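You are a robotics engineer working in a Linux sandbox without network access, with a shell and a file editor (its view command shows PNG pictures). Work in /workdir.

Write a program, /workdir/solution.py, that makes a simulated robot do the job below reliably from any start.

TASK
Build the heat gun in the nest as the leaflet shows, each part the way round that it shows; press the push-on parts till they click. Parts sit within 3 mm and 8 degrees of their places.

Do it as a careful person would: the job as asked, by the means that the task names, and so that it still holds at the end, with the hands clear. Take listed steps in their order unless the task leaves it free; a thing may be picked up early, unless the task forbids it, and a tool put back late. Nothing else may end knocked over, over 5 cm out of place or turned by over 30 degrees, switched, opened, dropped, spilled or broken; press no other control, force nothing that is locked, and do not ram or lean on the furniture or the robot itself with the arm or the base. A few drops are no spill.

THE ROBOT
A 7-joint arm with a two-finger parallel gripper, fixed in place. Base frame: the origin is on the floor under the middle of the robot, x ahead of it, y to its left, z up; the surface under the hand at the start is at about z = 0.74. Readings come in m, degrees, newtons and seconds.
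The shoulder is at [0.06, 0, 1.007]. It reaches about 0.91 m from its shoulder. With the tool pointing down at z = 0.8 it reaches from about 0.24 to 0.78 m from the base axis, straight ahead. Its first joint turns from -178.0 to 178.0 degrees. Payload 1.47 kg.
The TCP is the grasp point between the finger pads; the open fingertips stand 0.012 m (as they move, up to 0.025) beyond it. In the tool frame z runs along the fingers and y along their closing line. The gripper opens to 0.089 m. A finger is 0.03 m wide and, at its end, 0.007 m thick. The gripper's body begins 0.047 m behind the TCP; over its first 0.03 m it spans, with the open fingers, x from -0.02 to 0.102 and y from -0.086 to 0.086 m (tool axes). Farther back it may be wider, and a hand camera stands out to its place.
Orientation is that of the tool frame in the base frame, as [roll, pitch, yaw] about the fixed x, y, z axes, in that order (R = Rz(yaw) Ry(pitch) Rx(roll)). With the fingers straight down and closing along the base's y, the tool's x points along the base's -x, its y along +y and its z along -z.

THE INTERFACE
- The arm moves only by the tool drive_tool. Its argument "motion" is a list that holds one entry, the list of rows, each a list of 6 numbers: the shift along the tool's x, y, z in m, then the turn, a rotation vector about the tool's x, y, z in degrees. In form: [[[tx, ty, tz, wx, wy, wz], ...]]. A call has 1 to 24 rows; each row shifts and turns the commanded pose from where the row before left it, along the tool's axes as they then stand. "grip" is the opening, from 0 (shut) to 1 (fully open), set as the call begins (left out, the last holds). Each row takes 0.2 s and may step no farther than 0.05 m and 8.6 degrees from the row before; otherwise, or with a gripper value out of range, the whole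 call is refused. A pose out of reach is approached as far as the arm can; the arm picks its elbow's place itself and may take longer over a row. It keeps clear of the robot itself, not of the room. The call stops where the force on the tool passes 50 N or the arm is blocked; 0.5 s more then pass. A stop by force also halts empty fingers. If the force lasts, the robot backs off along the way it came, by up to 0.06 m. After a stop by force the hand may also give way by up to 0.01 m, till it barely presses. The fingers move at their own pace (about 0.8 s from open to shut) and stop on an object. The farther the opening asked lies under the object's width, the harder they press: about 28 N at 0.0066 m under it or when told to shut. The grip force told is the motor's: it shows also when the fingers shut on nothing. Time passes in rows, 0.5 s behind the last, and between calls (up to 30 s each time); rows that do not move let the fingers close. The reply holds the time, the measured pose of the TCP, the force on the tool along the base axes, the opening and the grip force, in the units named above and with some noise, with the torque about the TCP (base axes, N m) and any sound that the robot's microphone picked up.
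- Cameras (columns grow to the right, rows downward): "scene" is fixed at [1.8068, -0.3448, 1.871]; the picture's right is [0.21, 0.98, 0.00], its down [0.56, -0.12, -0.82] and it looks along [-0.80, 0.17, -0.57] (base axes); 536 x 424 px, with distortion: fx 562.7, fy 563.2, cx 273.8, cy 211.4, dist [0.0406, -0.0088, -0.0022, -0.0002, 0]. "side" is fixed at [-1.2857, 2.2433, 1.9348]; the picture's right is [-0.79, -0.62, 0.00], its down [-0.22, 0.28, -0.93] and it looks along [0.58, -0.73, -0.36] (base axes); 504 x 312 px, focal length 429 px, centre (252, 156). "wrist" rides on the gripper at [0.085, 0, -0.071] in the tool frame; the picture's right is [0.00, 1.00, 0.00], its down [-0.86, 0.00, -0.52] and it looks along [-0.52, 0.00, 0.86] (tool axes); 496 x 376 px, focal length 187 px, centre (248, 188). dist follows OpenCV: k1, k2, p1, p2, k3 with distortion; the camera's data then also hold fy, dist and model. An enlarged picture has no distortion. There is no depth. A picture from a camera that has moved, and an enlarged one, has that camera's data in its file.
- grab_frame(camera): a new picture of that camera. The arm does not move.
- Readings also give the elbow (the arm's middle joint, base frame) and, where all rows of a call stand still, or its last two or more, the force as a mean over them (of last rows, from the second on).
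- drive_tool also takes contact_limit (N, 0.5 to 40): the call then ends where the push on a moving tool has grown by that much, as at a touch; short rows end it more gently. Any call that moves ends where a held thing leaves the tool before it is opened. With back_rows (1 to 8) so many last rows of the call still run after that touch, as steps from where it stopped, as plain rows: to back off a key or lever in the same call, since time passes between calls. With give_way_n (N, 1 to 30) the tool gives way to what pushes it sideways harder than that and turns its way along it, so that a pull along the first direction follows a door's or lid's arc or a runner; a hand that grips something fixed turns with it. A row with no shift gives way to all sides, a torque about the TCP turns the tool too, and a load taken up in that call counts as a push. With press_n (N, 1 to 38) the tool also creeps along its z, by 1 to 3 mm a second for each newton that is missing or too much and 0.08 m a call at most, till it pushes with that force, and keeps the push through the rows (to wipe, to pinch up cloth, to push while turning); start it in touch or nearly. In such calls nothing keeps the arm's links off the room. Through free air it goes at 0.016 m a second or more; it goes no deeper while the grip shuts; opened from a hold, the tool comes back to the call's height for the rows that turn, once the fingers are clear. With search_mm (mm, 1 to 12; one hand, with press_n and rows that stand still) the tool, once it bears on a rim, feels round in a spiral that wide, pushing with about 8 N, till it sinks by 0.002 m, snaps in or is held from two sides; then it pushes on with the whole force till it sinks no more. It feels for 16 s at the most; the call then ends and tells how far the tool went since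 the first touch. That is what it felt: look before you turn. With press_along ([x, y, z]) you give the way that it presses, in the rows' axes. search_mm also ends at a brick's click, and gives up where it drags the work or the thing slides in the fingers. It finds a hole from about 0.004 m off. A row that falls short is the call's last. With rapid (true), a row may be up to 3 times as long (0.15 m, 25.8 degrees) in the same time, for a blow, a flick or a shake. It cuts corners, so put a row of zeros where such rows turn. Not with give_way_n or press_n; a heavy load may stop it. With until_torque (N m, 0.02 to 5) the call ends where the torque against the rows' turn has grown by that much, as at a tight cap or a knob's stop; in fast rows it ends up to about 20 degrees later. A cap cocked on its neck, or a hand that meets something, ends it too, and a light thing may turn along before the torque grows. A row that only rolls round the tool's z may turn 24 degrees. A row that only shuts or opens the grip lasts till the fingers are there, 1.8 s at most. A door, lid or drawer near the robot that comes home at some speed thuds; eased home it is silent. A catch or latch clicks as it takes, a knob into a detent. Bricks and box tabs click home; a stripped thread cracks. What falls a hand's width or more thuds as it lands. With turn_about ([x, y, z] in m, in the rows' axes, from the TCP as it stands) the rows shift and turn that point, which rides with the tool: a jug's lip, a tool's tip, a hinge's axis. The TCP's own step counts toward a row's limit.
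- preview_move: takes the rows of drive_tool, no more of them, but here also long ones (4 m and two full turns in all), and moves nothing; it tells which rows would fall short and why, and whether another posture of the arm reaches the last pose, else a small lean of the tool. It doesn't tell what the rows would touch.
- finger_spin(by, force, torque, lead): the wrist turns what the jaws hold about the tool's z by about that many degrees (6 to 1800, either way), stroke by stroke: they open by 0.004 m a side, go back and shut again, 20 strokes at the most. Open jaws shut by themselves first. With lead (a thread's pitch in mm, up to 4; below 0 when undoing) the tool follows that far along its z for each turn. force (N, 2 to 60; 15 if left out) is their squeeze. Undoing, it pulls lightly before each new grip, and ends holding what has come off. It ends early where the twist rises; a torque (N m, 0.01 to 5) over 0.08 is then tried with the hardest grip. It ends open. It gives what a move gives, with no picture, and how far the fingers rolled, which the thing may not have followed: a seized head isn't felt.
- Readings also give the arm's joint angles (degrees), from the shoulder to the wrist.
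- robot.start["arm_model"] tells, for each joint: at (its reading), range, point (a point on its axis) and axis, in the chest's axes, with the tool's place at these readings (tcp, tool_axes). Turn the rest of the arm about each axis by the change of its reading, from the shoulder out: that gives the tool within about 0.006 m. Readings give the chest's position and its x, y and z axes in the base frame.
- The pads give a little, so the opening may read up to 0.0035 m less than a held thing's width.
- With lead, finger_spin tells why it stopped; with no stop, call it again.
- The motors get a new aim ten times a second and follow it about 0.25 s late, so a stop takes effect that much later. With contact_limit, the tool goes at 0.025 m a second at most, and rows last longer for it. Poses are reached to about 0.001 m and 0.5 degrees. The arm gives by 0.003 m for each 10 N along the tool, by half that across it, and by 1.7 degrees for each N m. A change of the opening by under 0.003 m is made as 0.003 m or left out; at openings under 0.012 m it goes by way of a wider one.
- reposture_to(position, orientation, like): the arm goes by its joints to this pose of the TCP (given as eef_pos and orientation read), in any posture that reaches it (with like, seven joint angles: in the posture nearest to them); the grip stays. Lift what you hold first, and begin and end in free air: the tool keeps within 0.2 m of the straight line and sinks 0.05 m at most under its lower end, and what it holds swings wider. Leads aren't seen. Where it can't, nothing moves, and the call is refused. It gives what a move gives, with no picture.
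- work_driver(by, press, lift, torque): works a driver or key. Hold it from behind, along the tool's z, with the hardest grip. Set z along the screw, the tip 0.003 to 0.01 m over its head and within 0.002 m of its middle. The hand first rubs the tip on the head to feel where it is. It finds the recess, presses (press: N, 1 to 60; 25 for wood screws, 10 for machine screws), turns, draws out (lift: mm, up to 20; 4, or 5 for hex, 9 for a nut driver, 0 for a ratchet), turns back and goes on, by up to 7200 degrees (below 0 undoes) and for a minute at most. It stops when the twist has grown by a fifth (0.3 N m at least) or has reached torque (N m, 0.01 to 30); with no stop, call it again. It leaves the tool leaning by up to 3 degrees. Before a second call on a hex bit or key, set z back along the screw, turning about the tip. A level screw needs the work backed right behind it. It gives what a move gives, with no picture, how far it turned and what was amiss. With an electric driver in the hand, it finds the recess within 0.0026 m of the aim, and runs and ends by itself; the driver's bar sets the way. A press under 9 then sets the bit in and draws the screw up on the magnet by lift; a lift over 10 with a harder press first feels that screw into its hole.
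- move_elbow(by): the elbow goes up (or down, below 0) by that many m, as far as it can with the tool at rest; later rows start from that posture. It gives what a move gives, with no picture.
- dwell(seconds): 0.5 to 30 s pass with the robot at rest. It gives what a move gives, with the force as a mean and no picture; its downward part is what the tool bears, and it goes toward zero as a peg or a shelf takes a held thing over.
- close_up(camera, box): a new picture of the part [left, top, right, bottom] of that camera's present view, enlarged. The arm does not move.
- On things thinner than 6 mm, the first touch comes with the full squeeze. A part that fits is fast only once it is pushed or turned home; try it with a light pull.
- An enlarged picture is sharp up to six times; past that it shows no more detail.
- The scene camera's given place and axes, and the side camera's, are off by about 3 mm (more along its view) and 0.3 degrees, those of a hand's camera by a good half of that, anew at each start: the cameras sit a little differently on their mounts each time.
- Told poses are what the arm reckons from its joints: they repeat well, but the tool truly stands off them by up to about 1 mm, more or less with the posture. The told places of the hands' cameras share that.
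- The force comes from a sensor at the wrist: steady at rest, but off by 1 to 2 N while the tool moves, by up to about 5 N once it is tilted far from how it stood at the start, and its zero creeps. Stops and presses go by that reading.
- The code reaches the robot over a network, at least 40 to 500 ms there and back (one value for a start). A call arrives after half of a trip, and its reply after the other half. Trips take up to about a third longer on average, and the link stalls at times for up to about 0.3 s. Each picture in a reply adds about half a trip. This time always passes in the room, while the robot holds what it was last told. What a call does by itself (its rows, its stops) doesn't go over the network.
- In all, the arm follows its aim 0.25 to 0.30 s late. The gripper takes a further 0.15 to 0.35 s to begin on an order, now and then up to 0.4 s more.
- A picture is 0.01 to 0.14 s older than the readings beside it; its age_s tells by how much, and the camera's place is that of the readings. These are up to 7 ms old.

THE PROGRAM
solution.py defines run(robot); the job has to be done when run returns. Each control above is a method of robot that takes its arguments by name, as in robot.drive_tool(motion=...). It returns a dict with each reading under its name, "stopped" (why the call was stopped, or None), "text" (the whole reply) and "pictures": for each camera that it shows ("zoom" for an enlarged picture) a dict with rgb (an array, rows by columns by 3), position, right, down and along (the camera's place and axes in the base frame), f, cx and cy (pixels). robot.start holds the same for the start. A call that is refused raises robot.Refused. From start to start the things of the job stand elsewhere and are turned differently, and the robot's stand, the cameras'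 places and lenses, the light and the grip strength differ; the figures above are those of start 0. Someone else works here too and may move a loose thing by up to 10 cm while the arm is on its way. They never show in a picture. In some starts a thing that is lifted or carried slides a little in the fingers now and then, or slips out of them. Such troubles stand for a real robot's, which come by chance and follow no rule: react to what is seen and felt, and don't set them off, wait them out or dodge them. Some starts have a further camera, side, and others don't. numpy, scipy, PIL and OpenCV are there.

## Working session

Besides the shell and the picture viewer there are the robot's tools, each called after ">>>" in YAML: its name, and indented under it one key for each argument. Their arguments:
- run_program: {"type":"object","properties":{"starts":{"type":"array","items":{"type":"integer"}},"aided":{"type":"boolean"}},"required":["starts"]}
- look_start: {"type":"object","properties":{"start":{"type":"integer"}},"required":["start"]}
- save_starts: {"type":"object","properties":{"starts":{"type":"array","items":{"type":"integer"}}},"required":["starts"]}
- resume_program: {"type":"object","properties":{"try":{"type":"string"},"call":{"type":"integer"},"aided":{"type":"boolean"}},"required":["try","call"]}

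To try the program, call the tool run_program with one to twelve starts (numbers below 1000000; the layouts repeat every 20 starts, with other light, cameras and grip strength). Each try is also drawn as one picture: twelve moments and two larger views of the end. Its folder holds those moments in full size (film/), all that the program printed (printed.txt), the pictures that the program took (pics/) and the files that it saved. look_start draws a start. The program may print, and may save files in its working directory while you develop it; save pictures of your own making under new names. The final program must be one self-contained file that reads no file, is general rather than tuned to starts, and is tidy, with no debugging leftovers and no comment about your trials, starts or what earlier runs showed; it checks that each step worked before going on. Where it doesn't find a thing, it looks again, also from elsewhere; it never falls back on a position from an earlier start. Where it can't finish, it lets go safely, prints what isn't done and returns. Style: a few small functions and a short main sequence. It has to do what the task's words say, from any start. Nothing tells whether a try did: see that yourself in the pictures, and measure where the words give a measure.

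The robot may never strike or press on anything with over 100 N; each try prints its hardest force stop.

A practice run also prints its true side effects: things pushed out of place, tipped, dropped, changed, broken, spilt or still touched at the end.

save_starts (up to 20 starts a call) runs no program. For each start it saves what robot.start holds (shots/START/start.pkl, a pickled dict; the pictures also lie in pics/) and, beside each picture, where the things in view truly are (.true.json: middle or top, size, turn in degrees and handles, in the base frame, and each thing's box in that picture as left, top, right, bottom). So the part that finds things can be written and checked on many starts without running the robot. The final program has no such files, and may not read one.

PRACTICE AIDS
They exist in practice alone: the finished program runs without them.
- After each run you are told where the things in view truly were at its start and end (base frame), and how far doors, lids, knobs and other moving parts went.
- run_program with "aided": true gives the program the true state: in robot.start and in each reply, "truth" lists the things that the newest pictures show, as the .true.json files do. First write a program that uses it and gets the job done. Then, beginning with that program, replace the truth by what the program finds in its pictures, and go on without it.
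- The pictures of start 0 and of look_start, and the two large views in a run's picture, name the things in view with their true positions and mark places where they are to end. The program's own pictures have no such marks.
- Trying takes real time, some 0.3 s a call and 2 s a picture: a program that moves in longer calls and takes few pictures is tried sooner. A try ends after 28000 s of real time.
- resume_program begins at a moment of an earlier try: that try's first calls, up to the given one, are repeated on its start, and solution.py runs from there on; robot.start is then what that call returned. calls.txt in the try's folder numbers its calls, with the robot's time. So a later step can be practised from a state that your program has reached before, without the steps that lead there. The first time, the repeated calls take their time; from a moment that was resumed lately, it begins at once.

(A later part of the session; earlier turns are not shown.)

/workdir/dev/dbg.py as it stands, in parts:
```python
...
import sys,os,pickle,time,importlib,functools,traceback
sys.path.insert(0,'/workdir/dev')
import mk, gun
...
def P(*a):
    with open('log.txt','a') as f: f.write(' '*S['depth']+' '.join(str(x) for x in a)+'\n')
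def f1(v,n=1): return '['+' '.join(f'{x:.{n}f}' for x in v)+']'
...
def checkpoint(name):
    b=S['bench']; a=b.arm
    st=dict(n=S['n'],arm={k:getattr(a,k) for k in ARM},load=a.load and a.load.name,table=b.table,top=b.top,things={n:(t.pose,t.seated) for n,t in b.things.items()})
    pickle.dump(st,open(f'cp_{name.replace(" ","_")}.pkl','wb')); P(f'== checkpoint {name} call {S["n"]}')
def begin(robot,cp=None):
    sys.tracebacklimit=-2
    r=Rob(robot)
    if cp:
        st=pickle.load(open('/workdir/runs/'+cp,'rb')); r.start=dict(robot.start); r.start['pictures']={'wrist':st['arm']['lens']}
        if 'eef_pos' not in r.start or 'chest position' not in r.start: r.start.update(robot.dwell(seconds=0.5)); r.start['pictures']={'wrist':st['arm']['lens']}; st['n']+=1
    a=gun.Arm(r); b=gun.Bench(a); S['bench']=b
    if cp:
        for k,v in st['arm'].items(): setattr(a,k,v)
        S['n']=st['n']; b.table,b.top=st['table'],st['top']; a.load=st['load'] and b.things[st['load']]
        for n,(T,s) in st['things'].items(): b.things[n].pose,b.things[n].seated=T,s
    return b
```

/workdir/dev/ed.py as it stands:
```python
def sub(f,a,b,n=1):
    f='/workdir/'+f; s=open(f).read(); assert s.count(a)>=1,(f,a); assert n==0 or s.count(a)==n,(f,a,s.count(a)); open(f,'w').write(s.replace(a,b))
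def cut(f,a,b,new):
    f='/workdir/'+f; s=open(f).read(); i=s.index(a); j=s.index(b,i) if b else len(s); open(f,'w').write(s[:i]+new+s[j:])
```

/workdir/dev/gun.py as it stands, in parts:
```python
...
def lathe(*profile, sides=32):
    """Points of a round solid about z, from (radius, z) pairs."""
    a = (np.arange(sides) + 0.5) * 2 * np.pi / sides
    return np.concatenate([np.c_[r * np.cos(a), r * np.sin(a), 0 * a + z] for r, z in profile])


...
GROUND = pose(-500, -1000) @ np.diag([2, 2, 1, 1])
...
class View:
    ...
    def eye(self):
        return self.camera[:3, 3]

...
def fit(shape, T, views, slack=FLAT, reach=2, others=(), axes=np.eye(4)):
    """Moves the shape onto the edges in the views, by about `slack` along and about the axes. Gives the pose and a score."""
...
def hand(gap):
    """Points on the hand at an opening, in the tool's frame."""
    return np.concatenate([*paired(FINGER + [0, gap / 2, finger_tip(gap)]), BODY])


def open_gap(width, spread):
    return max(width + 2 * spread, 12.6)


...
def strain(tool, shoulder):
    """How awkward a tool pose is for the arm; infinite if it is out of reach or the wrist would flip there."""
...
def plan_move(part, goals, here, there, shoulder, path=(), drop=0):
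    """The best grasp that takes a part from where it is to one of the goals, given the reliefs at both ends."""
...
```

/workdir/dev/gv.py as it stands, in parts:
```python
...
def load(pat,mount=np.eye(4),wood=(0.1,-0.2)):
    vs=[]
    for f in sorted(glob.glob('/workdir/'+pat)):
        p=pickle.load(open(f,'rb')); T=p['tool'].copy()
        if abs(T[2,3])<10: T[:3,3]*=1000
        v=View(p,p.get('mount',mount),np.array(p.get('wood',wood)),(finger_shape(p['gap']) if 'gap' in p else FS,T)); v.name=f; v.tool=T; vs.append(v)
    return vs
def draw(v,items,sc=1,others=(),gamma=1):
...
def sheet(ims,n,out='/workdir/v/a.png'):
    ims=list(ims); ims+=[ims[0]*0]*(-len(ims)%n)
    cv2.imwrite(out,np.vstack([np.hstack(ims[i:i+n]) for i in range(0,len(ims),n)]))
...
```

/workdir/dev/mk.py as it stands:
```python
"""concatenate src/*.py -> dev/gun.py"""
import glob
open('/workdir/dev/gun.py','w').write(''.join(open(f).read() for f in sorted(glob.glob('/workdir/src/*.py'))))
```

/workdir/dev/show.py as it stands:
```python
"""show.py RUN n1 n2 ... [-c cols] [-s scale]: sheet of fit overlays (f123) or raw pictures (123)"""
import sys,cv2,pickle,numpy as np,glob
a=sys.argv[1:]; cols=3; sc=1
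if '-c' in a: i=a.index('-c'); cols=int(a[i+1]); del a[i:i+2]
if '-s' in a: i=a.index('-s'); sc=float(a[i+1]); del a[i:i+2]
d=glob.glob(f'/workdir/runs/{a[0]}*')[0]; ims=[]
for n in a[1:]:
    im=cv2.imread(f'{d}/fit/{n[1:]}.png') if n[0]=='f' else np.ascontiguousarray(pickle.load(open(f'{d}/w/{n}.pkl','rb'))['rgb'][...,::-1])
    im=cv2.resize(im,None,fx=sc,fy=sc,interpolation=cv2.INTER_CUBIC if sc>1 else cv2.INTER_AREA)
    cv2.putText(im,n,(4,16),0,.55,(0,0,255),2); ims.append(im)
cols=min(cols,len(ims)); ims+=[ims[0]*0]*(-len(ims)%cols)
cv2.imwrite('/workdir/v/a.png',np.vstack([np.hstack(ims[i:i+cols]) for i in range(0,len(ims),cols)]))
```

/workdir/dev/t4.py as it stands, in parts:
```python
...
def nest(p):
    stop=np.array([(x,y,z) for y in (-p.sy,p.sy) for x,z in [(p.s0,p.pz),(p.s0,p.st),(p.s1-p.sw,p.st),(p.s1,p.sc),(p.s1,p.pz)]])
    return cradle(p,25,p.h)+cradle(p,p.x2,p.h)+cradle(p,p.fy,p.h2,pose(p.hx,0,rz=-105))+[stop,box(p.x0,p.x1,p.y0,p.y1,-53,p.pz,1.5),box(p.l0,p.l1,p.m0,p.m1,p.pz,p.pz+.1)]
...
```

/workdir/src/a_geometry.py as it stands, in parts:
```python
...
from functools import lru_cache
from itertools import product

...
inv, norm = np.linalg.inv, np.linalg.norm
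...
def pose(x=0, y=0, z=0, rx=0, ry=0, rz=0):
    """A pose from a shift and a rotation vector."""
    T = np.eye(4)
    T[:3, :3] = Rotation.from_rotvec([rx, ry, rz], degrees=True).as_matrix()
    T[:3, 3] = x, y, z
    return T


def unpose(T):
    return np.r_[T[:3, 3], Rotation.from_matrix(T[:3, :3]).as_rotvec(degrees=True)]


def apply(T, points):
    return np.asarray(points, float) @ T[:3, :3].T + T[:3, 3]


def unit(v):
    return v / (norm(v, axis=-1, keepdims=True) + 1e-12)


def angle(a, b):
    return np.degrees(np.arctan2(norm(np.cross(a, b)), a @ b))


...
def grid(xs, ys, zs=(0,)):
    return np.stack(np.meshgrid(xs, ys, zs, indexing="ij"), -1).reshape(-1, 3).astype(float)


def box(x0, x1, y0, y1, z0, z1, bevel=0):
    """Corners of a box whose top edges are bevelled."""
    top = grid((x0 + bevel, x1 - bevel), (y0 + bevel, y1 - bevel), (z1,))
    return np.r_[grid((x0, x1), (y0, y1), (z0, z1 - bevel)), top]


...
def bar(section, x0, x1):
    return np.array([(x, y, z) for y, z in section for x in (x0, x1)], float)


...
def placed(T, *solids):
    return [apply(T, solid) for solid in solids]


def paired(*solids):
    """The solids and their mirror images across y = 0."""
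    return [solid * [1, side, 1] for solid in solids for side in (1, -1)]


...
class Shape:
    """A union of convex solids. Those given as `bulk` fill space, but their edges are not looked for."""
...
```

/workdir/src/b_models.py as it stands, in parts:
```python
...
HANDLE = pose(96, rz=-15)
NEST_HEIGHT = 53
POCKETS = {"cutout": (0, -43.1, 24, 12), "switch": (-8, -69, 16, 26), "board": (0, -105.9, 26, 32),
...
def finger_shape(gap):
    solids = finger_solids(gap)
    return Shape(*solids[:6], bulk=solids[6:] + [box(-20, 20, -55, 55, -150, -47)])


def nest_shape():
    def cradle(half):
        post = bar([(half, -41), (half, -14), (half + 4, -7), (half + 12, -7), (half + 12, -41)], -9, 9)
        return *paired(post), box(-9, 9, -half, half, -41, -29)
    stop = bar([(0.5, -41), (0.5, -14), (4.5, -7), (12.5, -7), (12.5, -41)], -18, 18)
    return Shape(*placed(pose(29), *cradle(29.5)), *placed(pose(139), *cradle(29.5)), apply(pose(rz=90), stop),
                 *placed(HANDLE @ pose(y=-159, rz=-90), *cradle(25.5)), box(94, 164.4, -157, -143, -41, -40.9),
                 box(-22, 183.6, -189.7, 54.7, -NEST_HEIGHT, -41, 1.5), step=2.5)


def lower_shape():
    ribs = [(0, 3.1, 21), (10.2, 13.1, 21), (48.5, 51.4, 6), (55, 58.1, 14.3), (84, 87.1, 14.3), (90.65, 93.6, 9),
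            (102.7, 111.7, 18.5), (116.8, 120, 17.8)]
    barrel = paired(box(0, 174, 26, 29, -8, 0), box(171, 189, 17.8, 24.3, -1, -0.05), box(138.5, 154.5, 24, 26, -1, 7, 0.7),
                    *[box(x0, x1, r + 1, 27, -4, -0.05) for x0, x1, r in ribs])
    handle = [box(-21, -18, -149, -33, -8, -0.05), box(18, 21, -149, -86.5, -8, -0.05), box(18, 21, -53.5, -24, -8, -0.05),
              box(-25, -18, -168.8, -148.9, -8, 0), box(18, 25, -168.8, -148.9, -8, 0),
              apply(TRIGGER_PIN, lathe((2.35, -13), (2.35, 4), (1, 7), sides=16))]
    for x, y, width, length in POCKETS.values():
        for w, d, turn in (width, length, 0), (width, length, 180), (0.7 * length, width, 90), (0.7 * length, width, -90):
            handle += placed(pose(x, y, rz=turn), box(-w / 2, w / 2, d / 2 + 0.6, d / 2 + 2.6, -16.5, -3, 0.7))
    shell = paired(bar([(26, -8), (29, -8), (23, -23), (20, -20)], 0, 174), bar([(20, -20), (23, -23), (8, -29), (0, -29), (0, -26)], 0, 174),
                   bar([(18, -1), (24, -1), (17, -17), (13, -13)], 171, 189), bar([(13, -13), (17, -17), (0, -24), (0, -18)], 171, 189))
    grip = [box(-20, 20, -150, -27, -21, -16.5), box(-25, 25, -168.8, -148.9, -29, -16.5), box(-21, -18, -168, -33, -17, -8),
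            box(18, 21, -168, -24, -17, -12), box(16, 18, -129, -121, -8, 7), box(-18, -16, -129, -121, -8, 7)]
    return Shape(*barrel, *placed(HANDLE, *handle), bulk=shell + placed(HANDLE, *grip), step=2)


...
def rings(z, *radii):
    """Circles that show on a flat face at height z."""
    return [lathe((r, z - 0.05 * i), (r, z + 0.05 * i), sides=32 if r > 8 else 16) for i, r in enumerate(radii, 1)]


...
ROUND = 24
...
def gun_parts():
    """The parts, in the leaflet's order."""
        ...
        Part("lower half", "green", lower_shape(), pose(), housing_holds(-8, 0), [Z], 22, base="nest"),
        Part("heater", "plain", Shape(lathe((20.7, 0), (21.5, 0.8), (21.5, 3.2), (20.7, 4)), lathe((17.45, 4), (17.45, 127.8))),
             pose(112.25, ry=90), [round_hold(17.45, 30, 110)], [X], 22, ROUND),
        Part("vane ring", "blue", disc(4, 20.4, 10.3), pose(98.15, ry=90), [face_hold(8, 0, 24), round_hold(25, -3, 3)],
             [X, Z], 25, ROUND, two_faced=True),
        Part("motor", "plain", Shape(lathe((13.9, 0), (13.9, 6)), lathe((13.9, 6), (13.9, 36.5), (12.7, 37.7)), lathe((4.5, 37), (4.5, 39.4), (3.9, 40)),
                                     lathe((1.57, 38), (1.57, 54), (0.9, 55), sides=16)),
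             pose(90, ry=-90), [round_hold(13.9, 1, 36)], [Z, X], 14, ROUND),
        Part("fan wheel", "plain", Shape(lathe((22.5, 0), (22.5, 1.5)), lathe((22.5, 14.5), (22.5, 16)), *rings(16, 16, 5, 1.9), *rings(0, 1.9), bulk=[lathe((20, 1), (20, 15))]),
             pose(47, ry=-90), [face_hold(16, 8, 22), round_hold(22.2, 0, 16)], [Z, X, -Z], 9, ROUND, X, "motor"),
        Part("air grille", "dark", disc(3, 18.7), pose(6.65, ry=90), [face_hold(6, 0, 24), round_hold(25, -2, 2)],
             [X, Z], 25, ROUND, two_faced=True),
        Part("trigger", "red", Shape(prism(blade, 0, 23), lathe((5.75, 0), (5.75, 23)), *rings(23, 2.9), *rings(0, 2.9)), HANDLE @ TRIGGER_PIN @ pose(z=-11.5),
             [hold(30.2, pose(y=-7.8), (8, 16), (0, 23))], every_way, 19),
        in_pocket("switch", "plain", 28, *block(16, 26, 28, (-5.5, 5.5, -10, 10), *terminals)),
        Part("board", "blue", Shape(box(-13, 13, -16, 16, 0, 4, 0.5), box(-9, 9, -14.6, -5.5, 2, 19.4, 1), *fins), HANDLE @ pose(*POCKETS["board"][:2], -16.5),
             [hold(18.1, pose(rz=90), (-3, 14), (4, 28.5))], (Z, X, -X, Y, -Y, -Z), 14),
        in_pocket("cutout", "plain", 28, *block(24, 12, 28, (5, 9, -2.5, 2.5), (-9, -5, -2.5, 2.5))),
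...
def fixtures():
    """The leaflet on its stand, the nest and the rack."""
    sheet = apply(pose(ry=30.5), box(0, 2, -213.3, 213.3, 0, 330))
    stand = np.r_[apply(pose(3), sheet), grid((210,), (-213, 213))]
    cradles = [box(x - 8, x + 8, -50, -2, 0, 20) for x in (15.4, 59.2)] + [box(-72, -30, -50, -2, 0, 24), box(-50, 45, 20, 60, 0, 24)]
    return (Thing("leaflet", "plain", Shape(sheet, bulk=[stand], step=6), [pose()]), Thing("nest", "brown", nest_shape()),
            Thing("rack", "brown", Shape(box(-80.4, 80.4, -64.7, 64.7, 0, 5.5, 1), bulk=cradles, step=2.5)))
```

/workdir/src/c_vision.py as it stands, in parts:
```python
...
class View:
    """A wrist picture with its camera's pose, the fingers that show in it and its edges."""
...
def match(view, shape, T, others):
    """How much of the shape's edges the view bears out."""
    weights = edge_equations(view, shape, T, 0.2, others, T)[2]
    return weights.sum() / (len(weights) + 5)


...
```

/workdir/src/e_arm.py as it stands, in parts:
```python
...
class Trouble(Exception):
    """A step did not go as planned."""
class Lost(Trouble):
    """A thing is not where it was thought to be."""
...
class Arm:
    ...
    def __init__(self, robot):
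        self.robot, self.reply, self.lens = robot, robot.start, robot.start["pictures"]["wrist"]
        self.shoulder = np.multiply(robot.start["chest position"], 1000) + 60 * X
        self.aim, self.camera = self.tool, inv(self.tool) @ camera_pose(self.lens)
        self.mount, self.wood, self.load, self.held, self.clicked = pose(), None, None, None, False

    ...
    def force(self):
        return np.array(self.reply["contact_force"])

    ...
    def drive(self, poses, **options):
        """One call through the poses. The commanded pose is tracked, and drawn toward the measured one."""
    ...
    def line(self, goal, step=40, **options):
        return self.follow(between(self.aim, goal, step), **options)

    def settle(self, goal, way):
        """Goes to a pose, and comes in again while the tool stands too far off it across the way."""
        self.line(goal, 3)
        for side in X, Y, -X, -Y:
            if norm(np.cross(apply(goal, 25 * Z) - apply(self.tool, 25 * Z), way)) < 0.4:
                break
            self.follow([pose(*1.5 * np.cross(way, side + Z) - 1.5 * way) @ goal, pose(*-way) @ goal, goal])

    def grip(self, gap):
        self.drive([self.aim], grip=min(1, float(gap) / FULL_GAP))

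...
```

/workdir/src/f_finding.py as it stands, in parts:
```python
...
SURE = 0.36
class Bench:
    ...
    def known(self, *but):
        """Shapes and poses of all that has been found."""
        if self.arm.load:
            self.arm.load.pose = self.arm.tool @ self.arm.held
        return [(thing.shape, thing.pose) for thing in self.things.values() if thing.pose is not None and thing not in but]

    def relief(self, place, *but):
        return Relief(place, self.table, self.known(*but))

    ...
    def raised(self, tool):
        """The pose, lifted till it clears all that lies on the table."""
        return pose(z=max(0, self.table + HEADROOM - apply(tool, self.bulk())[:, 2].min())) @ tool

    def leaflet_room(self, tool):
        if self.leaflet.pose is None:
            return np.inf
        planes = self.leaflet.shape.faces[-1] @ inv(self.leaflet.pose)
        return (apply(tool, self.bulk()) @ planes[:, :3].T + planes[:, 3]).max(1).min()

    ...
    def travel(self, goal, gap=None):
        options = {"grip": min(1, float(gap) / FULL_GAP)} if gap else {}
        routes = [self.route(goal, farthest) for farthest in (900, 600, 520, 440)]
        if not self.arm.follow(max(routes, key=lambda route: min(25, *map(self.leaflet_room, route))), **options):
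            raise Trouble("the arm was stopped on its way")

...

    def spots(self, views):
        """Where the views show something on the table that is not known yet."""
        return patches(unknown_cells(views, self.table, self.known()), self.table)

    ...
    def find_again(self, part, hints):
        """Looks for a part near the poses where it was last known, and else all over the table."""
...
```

View /workdir/v/a.png

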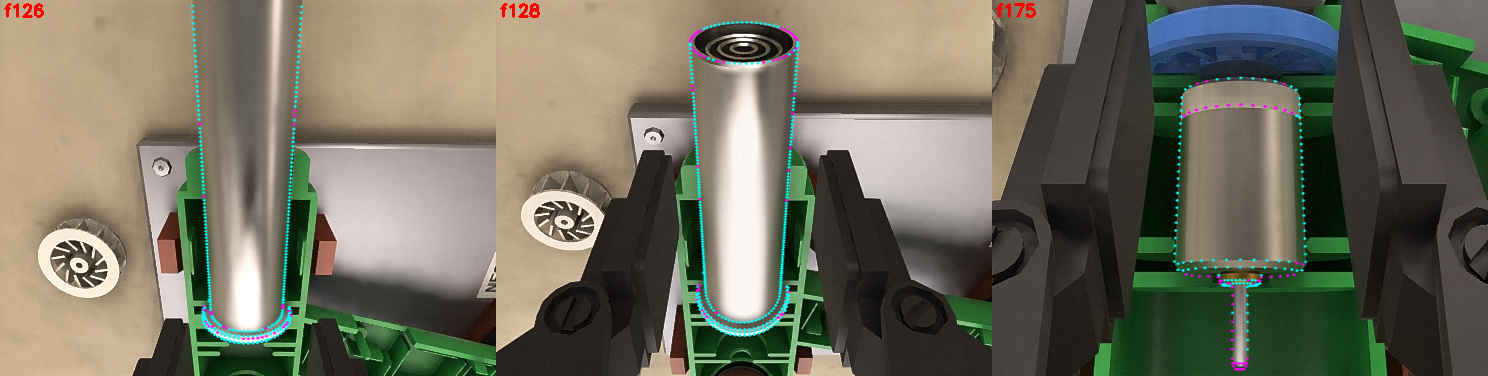

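```bash
cd /workdir && cat > /tmp/e.py <<'E'
import sys; sys.path.insert(0,'/workdir/dev')
from ed import *
sub('src/b_models.py','NEST_HEIGHT = 53','NEST_HEIGHT = 54')
cut('src/b_models.py','def nest_shape():','def lower_shape','''def nest_shape():
    def post(half, length):
        return bar([(half, -42), (half, -15), (half + 4, -8), (half + 12, -8), (half + 12, -42)], -length / 2, length / 2)

    def cradle(half):
        return *paired(post(half, 18)), box(-9, 9, -half, half, -42, -29.5)
    return Shape(*placed(pose(29), *cradle(29.5)), *placed(pose(139), *cradle(29.5)), apply(pose(rz=90), post(0.5, 36)),
                 *placed(HANDLE @ pose(y=-159, rz=-90), *cradle(25.5)), box(94, 164.4, -157, -143, -42, -41.9),
                 box(-22, 183.6, -189.7, 54.7, -NEST_HEIGHT, -42, 1.5), step=2.5)


''')
sub('src/b_models.py','[Z, X, -Z], 9, ROUND, X, "motor")','[Z, X, -Z], 12, ROUND, X, "motor")')
sub('src/e_arm.py','= pose(), None, None, None, False','= pose(), None, None, pose(), False')
sub('src/f_finding.py','''    def spots(self, views):''','''    def free_spots(self, part):
        """Places on the table with room around them, the handiest first."""
        taken = ~self.top.astype(bool) * np.uint8(1)
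        for shape, T in self.known(part):
            cv2.fillConvexPoly(taken, cv2.convexHull(apply(inv(GROUND) @ T, shape.corners)[:, :2].astype(np.int32)), 1)
        room = cv2.distanceTransform(1 - taken, cv2.DIST_L2, 5)[::5, ::5].T.ravel() * GROUND[0, 0]
        spots = apply(pose(z=self.table) @ GROUND, grid(range(0, taken.shape[1], 5), range(0, taken.shape[0], 5)))
        merit = (np.minimum(room, part.shape.radius + 60) - 0.15 * np.abs(norm((spots - self.arm.shoulder)[:, :2], axis=1) - 420)
                 - 0.03 * norm(spots - part.centre, axis=1))
        merit[room < 0.7 * part.shape.radius + 20] = -np.inf
        while merit.max() > -np.inf:
            yield spots[merit.argmax()]
            merit[norm(spots - spots[merit.argmax()], axis=1) < 100] = -np.inf

    def spots(self, views):''')
sub('dev/dbg.py',"        for n,(T,s) in st['things'].items(): b.things[n].pose,b.things[n].seated=T,s\n","""        for n,(T,s) in st['things'].items(): b.things[n].pose,b.things[n].seated=T,s
        if a.held is None or not a.load: a.held=pose()
        if cp<'018':
            b.nest.pose=b.nest.pose@pose(z=1)
            for p in b.parts:
                if p.seated: p.pose=b.nest.pose@p.seat
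""")
E
python /tmp/e.py
cat > src/g_building.py <<'E'


# ---------------------------------------------------------------- building

def measure_hold(bench):
    """Measures how the load sits in the fingers."""
    arm, part, others = bench.arm, bench.arm.load, bench.known()
    view = arm.view(part.centre, 2 * part.shape.radius + 15)
    tool = view.fingers[1]
    T, score = fit(part.shape, tool @ arm.held, [view], (0.5, 0.2, 0.5, 0.5, 2, 0.5), 1.5, others, tool)
    arm.held = inv(tool) @ T


def sight(bench, thing, goal, point, size, slack, gap=None):
    """Measures a thing on the way to a pose of the load (or of the bare tool), and again from there."""
    arm, views = bench.arm, []
    tool = goal @ inv(arm.held)
    aside = bench.raised(pose(*-75 * unit(tool[:3, 0] * [1, 1, 0])) @ tool)
    bench.travel(aside if strain(aside, arm.shoulder) < np.inf and bench.leaflet_room(aside) > 15 else bench.raised(tool), gap)
    views.append(arm.view(point, size))
    if arm.load:
        measure_hold(bench)
    bench.travel(goal @ inv(arm.held))
    views.append(arm.view(point, size))
    T, _ = fit(thing.shape, thing.pose, views, slack, 2, bench.known(), bench.nest.pose if thing.seated else np.eye(4))
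    if match(views[-1], thing.shape, T, bench.known()) < 0.8 * SURE:
        raise Lost(thing)
    return T


def take(bench, part, move):
    """Looks at the part once more, and takes it up as planned."""
    arm, part.pose = bench.arm, move.source
    gap = open_gap(move.width, move.spread)
    rise = apply(part.pose, part.shape.corners)[:, 2].max() - apply(part.pose @ move.grasp, hand(gap))[:, 2].min()
    part.pose = sight(bench, part, pose(z=rise + 12) @ part.pose @ move.grasp, part.centre, 2 * part.shape.radius + 15, (3, 3, 0.7, 0.5, 0.5, 5), gap)
    tool = part.pose @ move.grasp
    arm.settle(pose(z=rise + 2) @ tool, Z)
    arm.line(tool, 3, contact_limit=6)
    if norm(arm.tool[:3, 3] - tool[:3, 3]) > 2.5:
        raise Trouble("the fingers met something")
    x, _, z, _, ry, _ = unpose(inv(arm.tool) @ tool)
    arm.grip(0)
    if not -4 < arm.gap - move.width < 1.5:
        raise Trouble("the grip missed")
    arm.load, arm.held = part, pose(x, 0, z, 0, ry, 0) @ inv(move.grasp)
    part.origin, part.seated = part.pose, False


def let_go(bench, width):
    arm, part = bench.arm, bench.arm.load
    part.pose, arm.load, arm.held = arm.tool @ arm.held, None, pose()
    arm.grip(open_gap(width, 2))


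def lay_down(bench, part, move):
    """Stands the part on the table."""
    arm = bench.arm
    bench.travel(pose(z=20) @ move.goal @ inv(arm.held))
    measure_hold(bench)
    arm.line(pose(z=3) @ move.goal @ inv(arm.held), 4)
    arm.line(pose(z=-2) @ move.goal @ inv(arm.held), 0.7, contact_limit=2.5)
    let_go(bench, move.width)
    part.pose = move.goal


def way_in(bench, part):
    return bench.nest.pose[:3, :3] @ (-Z if part.push is None else part.push)


def line_up(bench, part, move):
    """Brings the part right before its seat. Gives the seat's pose as seen from there."""
    arm, base, way = bench.arm, bench.things[part.base], way_in(bench, part)
    entry = pose(*-(part.depth + 2) * way)
    above = pose(z=6 if way[2] < -0.5 else 45) @ entry @ move.goal
    seen = sight(bench, base, above, apply(move.goal, part.shape.centre), max(130, 2 * part.shape.radius), (1, 1, 1, 1, 1, 1))
    seat = seen @ inv(base.pose) @ move.goal
    measure_hold(bench)
    arm.settle(entry @ seat @ inv(arm.held), way)
    return seat


def insert(bench, part, move):
    """Brings the part to its seat, and lets go of it there."""
    arm, way = bench.arm, way_in(bench, part)
    tool = line_up(bench, part, move) @ inv(arm.held)
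    arm.line(pose(*(0.7 - move.short) * way) @ tool, 1.5, contact_limit=5)
    if way @ (tool - arm.tool)[:3, 3] > move.short + 2.5:
        raise Trouble("it does not go in")
    let_go(bench, move.width)
    part.pose, part.seated = move.goal, True


def plan_seating(bench, part):
    goal, way = bench.nest.pose @ part.seat, way_in(bench, part)
    path = [-back * way for back in (part.depth / 2, part.depth + 2)] if abs(way[2]) < 0.5 else []
    return plan_move(part, [goal @ T for T in part.alike], bench.relief(part.centre, part), bench.relief(goal[:3, 3], part),
                     bench.arm.shoulder, path, 6 * (part.push is None))


def plan_turning(bench, part):
    """A move that lays the part on a free spot, as nearly the way up that it is built in as can be."""
    here = bench.relief(part.centre, part)
    for rest in sorted(part.rests, key=lambda rest: min(angle(rest[2, :3], (part.seat @ T)[2, :3]) for T in part.alike)):
        for spot in islice(bench.free_spots(part), 2):
            goals = [pose(*spot, rz=yaw) @ pose(*-apply(rest, part.shape.centre)[:2]) @ rest for yaw in range(0, 360, 30)]
            move = plan_move(part, goals, here, bench.relief(spot, part), bench.arm.shoulder)
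            if move:
                return move
    raise Trouble(f"the {part.name} can't be taken up")


def check_seat(bench, part):
    T = sight(bench, part, pose(z=45) @ bench.arm.tool, part.centre, 2 * part.shape.radius + 15, (2, 2, 2, 3, 3, 3))


def recover(bench, part):
    """Frees the hand after a mishap, and finds the part again."""
    arm = bench.arm
    hints = [part.pose] if arm.load is None else [part.origin]
    arm.load, arm.held = None, pose()
    arm.line(bench.raised(arm.aim))
    bench.find_again(part, hints)


def fit_part(bench, part):
    for _ in range(4):
        try:
            move = plan_seating(bench, part)
            if move is None:
                move = plan_turning(bench, part)
                take(bench, part, move)
                lay_down(bench, part, move)
                continue
            take(bench, part, move)
            insert(bench, part, move)
            break
        except Lost as lost:
            if lost.thing is not part:
                raise
            recover(bench, part)
    check_seat(bench, part)
E
sed -i 's/^from itertools import product/from itertools import islice, product/' src/a_geometry.py
cat > solution.py <<'E'
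import sys; sys.path.insert(0,'/workdir/dev')
from dbg import *
def run(robot):
    b=begin(robot,'017_start15/cp_motor.pkl'); a=b.arm; p=b.things['fan wheel']
    assert gun.plan_seating(b,p) is None
    m=gun.plan_turning(b,p); gun.take(b,p,m); gun.lay_down(b,p,m); checkpoint('turned')
    m=gun.plan_seating(b,p); gun.take(b,p,m); seat=gun.line_up(b,p,m); checkpoint('lined'); way=gun.way_in(b,p)
    a.view(p.centre,80)
    tool=seat@inv(a.held)
    for back in np.arange(13,-1,-1.):
        a.drive([pose(*-back*way)@tool,pose(*-back*way)@tool,pose(*-back*way)@tool]); P('back',back,round(way@(tool-a.tool)[:3,3],2),'F',f1(a.force@b.nest.pose[:3,:3]))
        if norm(a.force)>12 or a.clicked: break
    a.view(p.centre,80); gun.measure_hold(b); checkpoint('on')
E
```

```text
(no output)
```

>>> resume_program:
  try: "017_start15"
  call: 175

```text
start 15: the program ran to its end; ended at 508 s after 51 calls; force stops 0; side effects: hg fan is still touched; picture: runs/018_start15/film.png
truly, at the start (base frame, m): lower housing half middle [0.37, -0.13, 0.758], turned -93.0 degrees; air grille middle [0.555, -0.334, 0.774], turned 12.0 degrees; vane ring middle [0.563, -0.377, 0.774], turned 9.0 degrees; heater cartridge middle [0.616, -0.305, 0.772], turned 5.0 degrees; fan motor middle [0.343, -0.266, 0.767], turned -7.0 degrees; ceramic cutout middle [0.599, 0.228, 0.754], turned 179.0 degrees; trigger switch middle [0.33, 0.31, 0.754], turned -125.0 degrees; speed board middle [0.475, 0.606, 0.754], turned 124.0 degrees; block capacitor middle [0.27, 0.413, 0.754], turned -151.0 degrees; mains inlet middle [0.377, 0.391, 0.755], turned 164.0 degrees; trigger middle [0.421, 0.518, 0.751], turned -115.0 degrees; fan wheel middle [0.611, 0.082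, 0.748], turned 76.0 degrees; upper housing half middle [0.595, 0.421, 0.759], turned 86.0 degrees; heat shield middle [0.542, -0.268, 0.778], turned -79.0 degrees; spot nozzle middle [0.651, -0.136, 0.755], turned 109.0 degrees; grip pad middle [0.435, -0.367, 0.745], turned -111.0 degrees
truly, at the end (base frame, m): lower housing half middle [0.444, 0.1, 0.783], turned -93.0 degrees; vane ring middle [0.515, 0.093, 0.794], turned 167.0 degrees; heater cartridge middle [0.511, 0.015, 0.793], turned 149.0 degrees; fan motor middle [0.515, 0.128, 0.794], turned -3.0 degrees; ceramic cutout middle [0.599, 0.228, 0.754], turned 179.0 degrees; trigger switch middle [0.33, 0.31, 0.754], turned -125.0 degrees; speed board middle [0.475, 0.606, 0.754], turned 124.0 degrees; block capacitor middle [0.27, 0.413, 0.754], turned -151.0 degrees; mains inlet middle [0.377, 0.391, 0.755], turned 164.0 degrees; trigger middle [0.421, 0.518, 0.751], turned -115.0 degrees; fan wheel middle [0.515, 0.163, 0.795], turned 2.0 degrees; upper housing half middle [0.595, 0.421, 0.759], turned 86.0 degrees; heat shield middle [0.542, -0.267, 0.778], turned -81.0 degrees; grip pad middle [0.435, -0.367, 0.745], turned -111.0 degrees; heat knob middle [0.343, -0.327, 0.747], turned -42.0 degrees; leaflet middle [0.821, 0.081, 0.873], turned -93.0 degrees
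```

```bash
cd /workdir && cat > dev/lg <<'E'
#!/bin/bash
# lg RUN [pattern] [width]: filtered log
grep -E "${2:-fit |plan |search|left the|==|!!|click|thud|stopped|back |calib}" /workdir/runs/$1*/log.txt | sed -e 's/the force on the tool changed by as much as was.*/TOUCH/; s/ M\[[^]]*\] J\[[^]]*\]//' | cut -c1-${3:-190}
E
chmod +x dev/lg; dev/lg 018
```

```text
 plan fan wheel NONE 21.2s
 plan fan wheel 4.4s merit 5.3 w44.4 spread 6.0 short 0.0 tip [330.5 -51.9 -43.8] z [-0.32 -0.55 -0.77] x [0.38 0.66 -0.64] pick [50 7 98] place [8 39 -11]
  fit fan wheel [178, 180] [-0.61 1.18 -0.17 -0.17 -0.03 0.62] score 0.77 [0.77 0.81]
  fit fan wheel [188] [-0.55 0.04 -0.62 0.02 0.82 0.02] score 0.72 [0.76]
 #190 t436 8r [3.4 0.2 3.9] {'contact_limit': 2.5} -> [477.2 -139.6 768.2] F[-0.1 -0.2 1.1] g44.5/28 stopped in row 8: TOUCH
== checkpoint turned call 191
 plan fan wheel 28.9s merit 9.4 w16 spread 6.0 short 0.0 tip [39.0 0.0 15.0] z [-0.00 0.00 -1.00] x [-0.00 1.00 0.00] pick [-0 0 -102] place [-0 0 -19]
  fit fan wheel [193, 195] [2.00 2.45 -0.23 -0.11 -0.19 -1.19] score 0.48 [0.53 0.55]
   fit fan wheel [201] [-0.21 -0.07 0.02 -0.07 0.08 0.30] score 0.40 [0.47]
  fit motor [200, 203] [0.69 0.65 -0.41 -0.41 1.20 -0.40] score 0.59 [0.59 0.58]
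  fit fan wheel [204] [-0.14 -0.07 0.11 0.01 -0.01 0.10] score 0.40 [0.47]
== checkpoint lined call 209
back 13.0 13.22 F [0.2 -0.1 0.4]
back 12.0 12.02 F [0.1 0.1 0.7]
back 11.0 10.92 F [0.1 0.3 0.6]
back 10.0 9.92 F [-0.8 0.4 0.8]
back 9.0 8.92 F [0.0 0.2 0.5]
back 8.0 8.22 F [-0.8 0.5 0.8]
back 7.0 7.02 F [-0.4 0.2 0.5]
back 6.0 6.32 F [-0.3 0.5 0.6]
back 5.0 5.42 F [-2.1 2.0 0.7]
back 4.0 4.22 F [-2.0 2.1 1.0]
back 3.0 3.72 F [-3.0 3.3 0.8]
back 2.0 3.62 F [-3.7 3.1 1.0]
back 1.0 3.21 F [-4.7 2.9 1.0]
back 0.0 2.91 F [-5.2 3.8 1.6]
 fit fan wheel [226] [-0.10 -0.05 0.12 0.06 -0.00 -0.01] score 0.42 [0.48]
== checkpoint on call 226
```

```bash
cd /workdir && python dev/show.py 018 f195 f200 f203 f204 210 f226 -c 3 -s 1; ls runs/018_start15/film | head -20
```

```text
00_188s.png
01_199s.png
02_225s.png
03_239s.png
04_268s.png
05_303s.png
06_339s.png
07_358s.png
08_410s.png
09_432s.png
10_489s.png
11_508s.png
```

View /workdir/v/a.png

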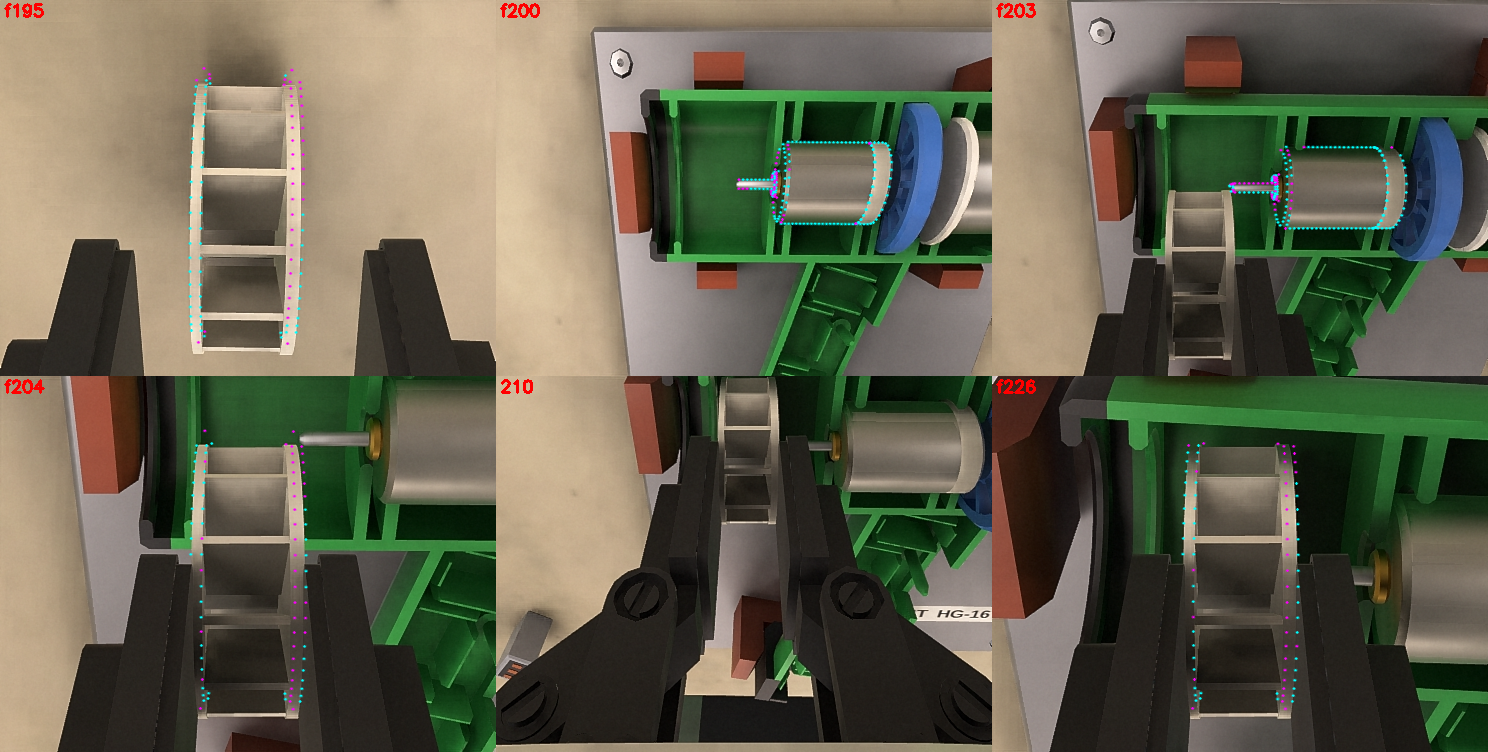

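```bash
cd /workdir && python - <<'E'
import cv2
for i in range(4): print(cv2.imread(f'v/leaf{i}.png').shape)
ims=[cv2.resize(cv2.imread(f'v/leaf{i}.png'),None,fx=.33,fy=.33,interpolation=cv2.INTER_AREA) for i in range(4)]
import numpy as np
h=max(i.shape[0] for i in ims); w=max(i.shape[1] for i in ims)
ims=[cv2.copyMakeBorder(i,0,h-i.shape[0],0,w-i.shape[1],0) for i in ims]
cv2.imwrite('v/a.png',np.vstack([np.hstack(ims[:2]),np.hstack(ims[2:])]))
E
```

```text
(1504, 1984, 3)
(1504, 1984, 3)
(1504, 1984, 3)
(1504, 1984, 3)
```

View /workdir/v/a.png

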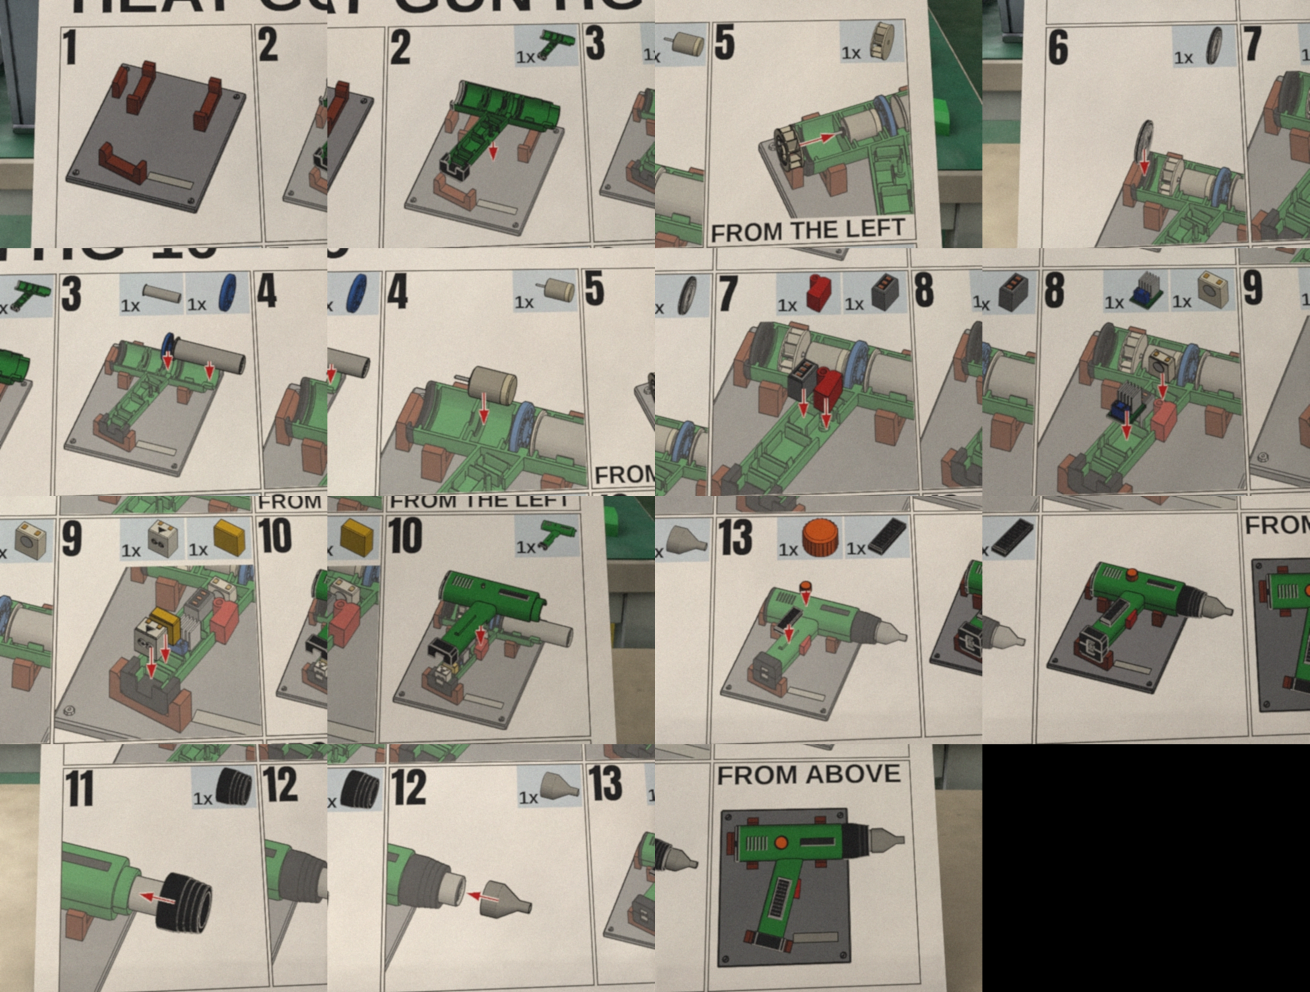

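```bash
cd /workdir && python dev/show.py 018 178 180 193 188 -c 2 -s 1.4; dev/lg 018 "grip': 0.0|#20[5-9]|lack" | tail -14
```

```text
    lack(gun) [-0.03 -0.05 -0.64] [0.11 -0.30 0.29]
    lack(gun) [-0.11 0.23 -0.82] [-0.18 0.20 0.19]
 #198 t471 1r [0.0 0.0 0.0] {'grip': 0.0} -> [461.5 -127.2 802.2] F[0.0 -0.5 0.5] g16.0/28 
     lack(gun) [0.07 -0.71 -0.14] [-0.01 0.02 -0.06]
 #205 t484 15r [1.4 2.0 44.7]  -> [517.9 172.1 834.9] F[-0.2 0.0 0.5] g16.0/28 
    lack(gun) [-0.02 -0.82 -0.49] [-0.15 0.15 -0.17]
 #206 t485 3r [-0.3 -0.0 0.2]  -> [517.5 172.0 833.8] F[-0.2 -0.4 0.3] g16.0/28 
    lack(gun) [-0.11 -0.47 0.61] [-0.15 0.05 -0.17]
 #207 t486 3r [-0.2 -0.1 -0.2]  -> [517.4 172.5 833.6] F[0.1 -0.1 0.3] g16.0/28 
    lack(gun) [0.39 -0.37 0.81] [-0.15 0.05 -0.17]
 #208 t488 3r [-0.1 0.1 -0.3]  -> [517.6 171.8 834.1] F[-0.1 -0.3 0.3] g16.0/28 
    lack(gun) [-0.53 -0.61 0.32] [0.35 -0.05 -0.17]
 #209 t489 3r [-0.2 -0.1 -0.1]  -> [517.4 172.8 834.0] F[0.0 -0.1 0.3] g16.0/28 
    lack(gun) [0.47 -0.41 0.41] [0.35 -0.05 -0.17]
```

View /workdir/v/a.png

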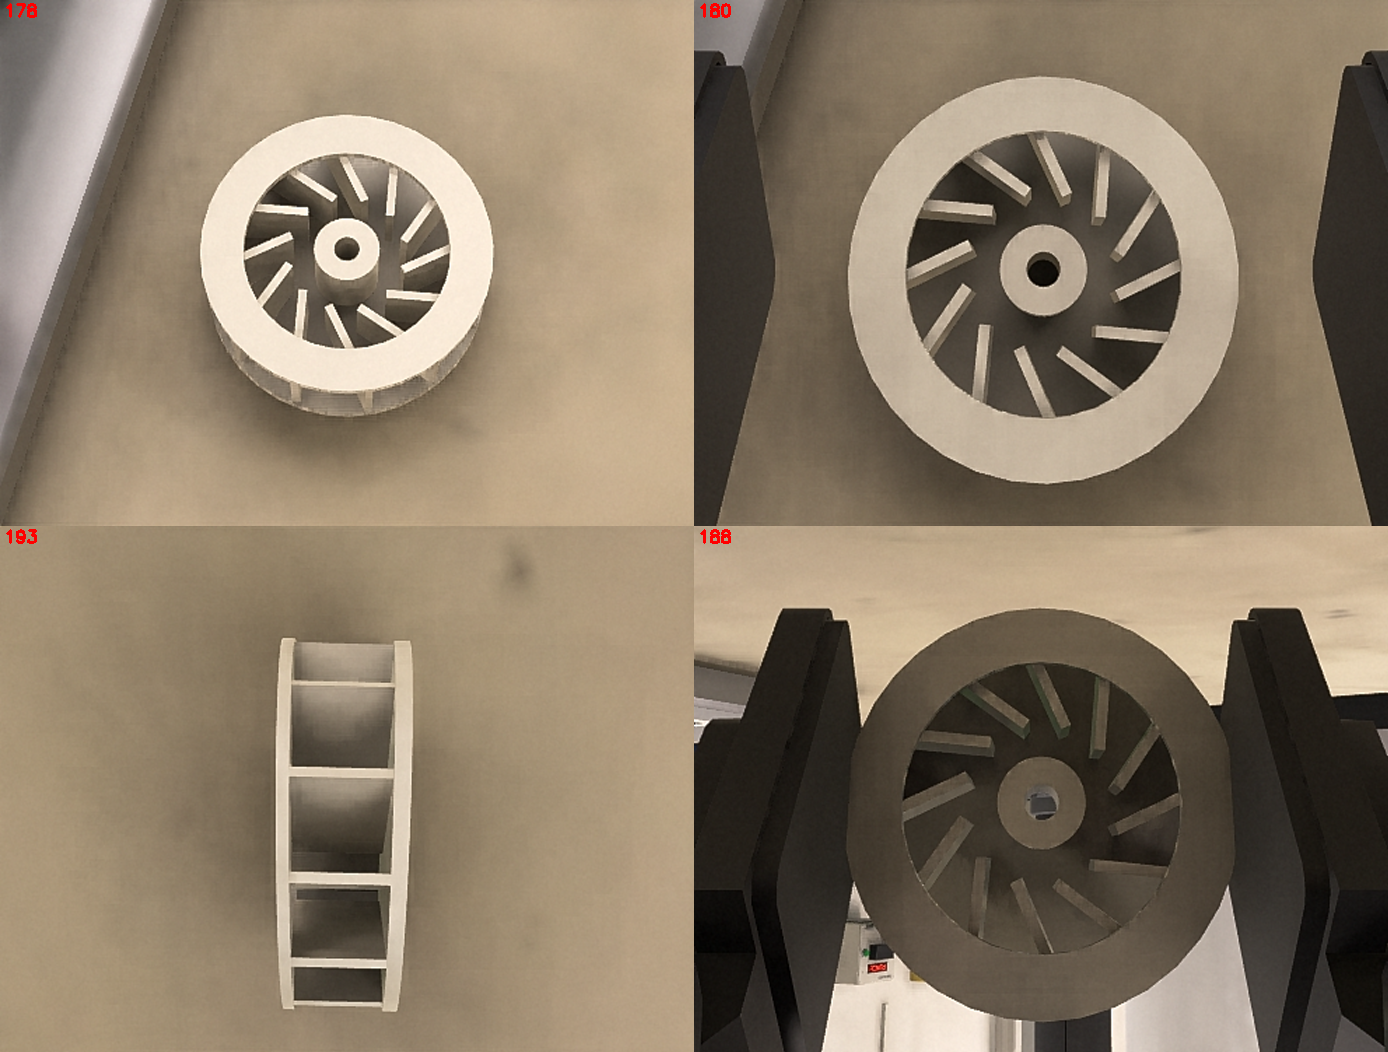

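```bash
cd /workdir && cat >> dev/gv.py <<'E'
things={t.name:t for t in [*fixtures(),*gun_parts()]}
def ld(run,n):
    d=pickle.load(open(glob.glob(f'/workdir/runs/{run}*/w/{n}.pkl')[0],'rb')); c=d['camera']
    v=View(dict(rgb=d['rgb'],f=d['f'],cx=d['centre'][0]+.5,cy=d['centre'][1]+.5,right=c[:3,0],down=c[:3,1],along=c[:3,2],position=c[:3,3]/1000),pose(),d['wood'],(finger_shape(round(d['gap'],1)),d['tool'])); v.d=d
    v.others=[(things[n].shape,T) for n,T in d['poses'].items() if T is not None]; return v
def delta(shape,T0,T,ax=np.eye(4)):
    F=pose(*apply(T0,shape.centre),*unpose(ax)[3:]); return unpose(inv(F)@T@inv(T0)@F)
E
cat > /tmp/e.py <<'E'
import sys; sys.path.insert(0,'/workdir/dev')
from ed import *
sub('src/b_models.py','Shape(lathe((22.5, 0), (22.5, 1.5)), lathe((22.5, 14.5), (22.5, 16)), *rings(16, 16, 5, 1.9), *rings(0, 1.9), bulk=[lathe((20, 1), (20, 15))]),',
 'Shape(lathe((22.5, 0), (22.5, 2)), lathe((22.5, 14.5), (22.5, 16)), *rings(16, 16, 5, 1.9), *rings(0, 1.9),\n                                         bulk=[lathe((20, 1), (20, 15))], step=0.45),')
E
python /tmp/e.py; cd dev; cat > t15.py <<'E'
from gv import *
w=things['fan wheel']; vs=[ld('018',n) for n in (193,195)]; T0=vs[1].d['poses']['fan wheel']; N=vs[0].d['poses']['nest']
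ims=[]
for sl in (0.7,3):
    T,s=fit(w.shape,T0,vs,(3,3,sl,.5,.5,5),2.5); print('table',delta(w.shape,T0,T),s,apply(T,[0,0,8]))
ims+=[draw(v,[(w.shape,T)]) for v in vs]
for n in 201,204,226:
    v=ld('018',n); T0=v.d['tool']@v.d['held']
    for sl in (.5,3):
        T,s=fit(w.shape,T0,[v],(sl,.2,sl,.5,2,.5),2,(),v.d['tool']); print('hand',n,apply(inv(v.d['tool'])@T,[0,0,8]),apply(v.d['held'],[0,0,8]),s)
ims.append(draw(v,[(w.shape,T)]))
m=things['motor']; vs=[ld('018',n) for n in (200,203)]; T0=N@m.seat
shaft=Shape(lathe((1.57,40),(1.57,54),(.9,55),sides=16),step=.5)
for sh in m.shape,shaft:
  for sl in (.2,2):
    T,s=fit(sh,T0,vs,(1.5,1.5,1.5,sl,sl,sl),2,[o for o in vs[0].others if o[0] is not m.shape and o[0] is not w.shape],N); print('tip',apply(inv(N)@T,[0,0,55]),delta(sh,T0,T,N),s)
ims+=[draw(v,[(shaft,T)]) for v in vs]
sheet(ims[1:3]+[cv2.resize(i[130:250,170:330],(496,376),interpolation=cv2.INTER_CUBIC) for i in ims[3:4]],3)
E
python t15.py
```

```text
table [ 3.52  5.12 -0.68 -0.04 -0.01 -0.83] 0.7430526121500205 [ 463.49 -124.86  761.15]
table [ 3.56  5.2  -0.95 -0.02 -0.01 -0.82] 0.7463587656576762 [ 463.53 -124.79  760.87]
hand 201 [-0.37 -0.07 40.94] [-0.15  0.   40.71] 0.5029960695996052
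hand 201 [-3.25 -0.04 42.04] [-0.15  0.   40.71] 0.6837320223602813
hand 204 [-0.83 -0.11 40.69] [-0.36 -0.07 40.72] 0.5276658450811657
hand 204 [-3.32 -0.16 41.6 ] [-0.36 -0.07 40.72] 0.6669346570457046
hand 226 [-0.41 -0.16 41.2 ] [-0.5  -0.14 40.83] 0.5431222255491812
hand 226 [-2.8  -0.22 41.8 ] [-0.5  -0.14 40.83] 0.6643347588346508
tip [35.93  0.64 -0.63] [ 0.93  0.6  -0.65 -0.03  0.03 -0.08] 0.5773573791309896
tip [35.92  0.76 -0.45] [ 0.91  0.6  -0.68 -1.46  0.41 -0.28] 0.5648642029654976
tip [36.48  0.32 -1.3 ] [ 1.48  0.32 -1.3  -0.01 -0.02  0.  ] 0.44211846136287614
tip [36.46  0.22 -1.17] [ 1.46  0.32 -1.06 -1.12 -1.23  1.12] 0.4447123615852967
```

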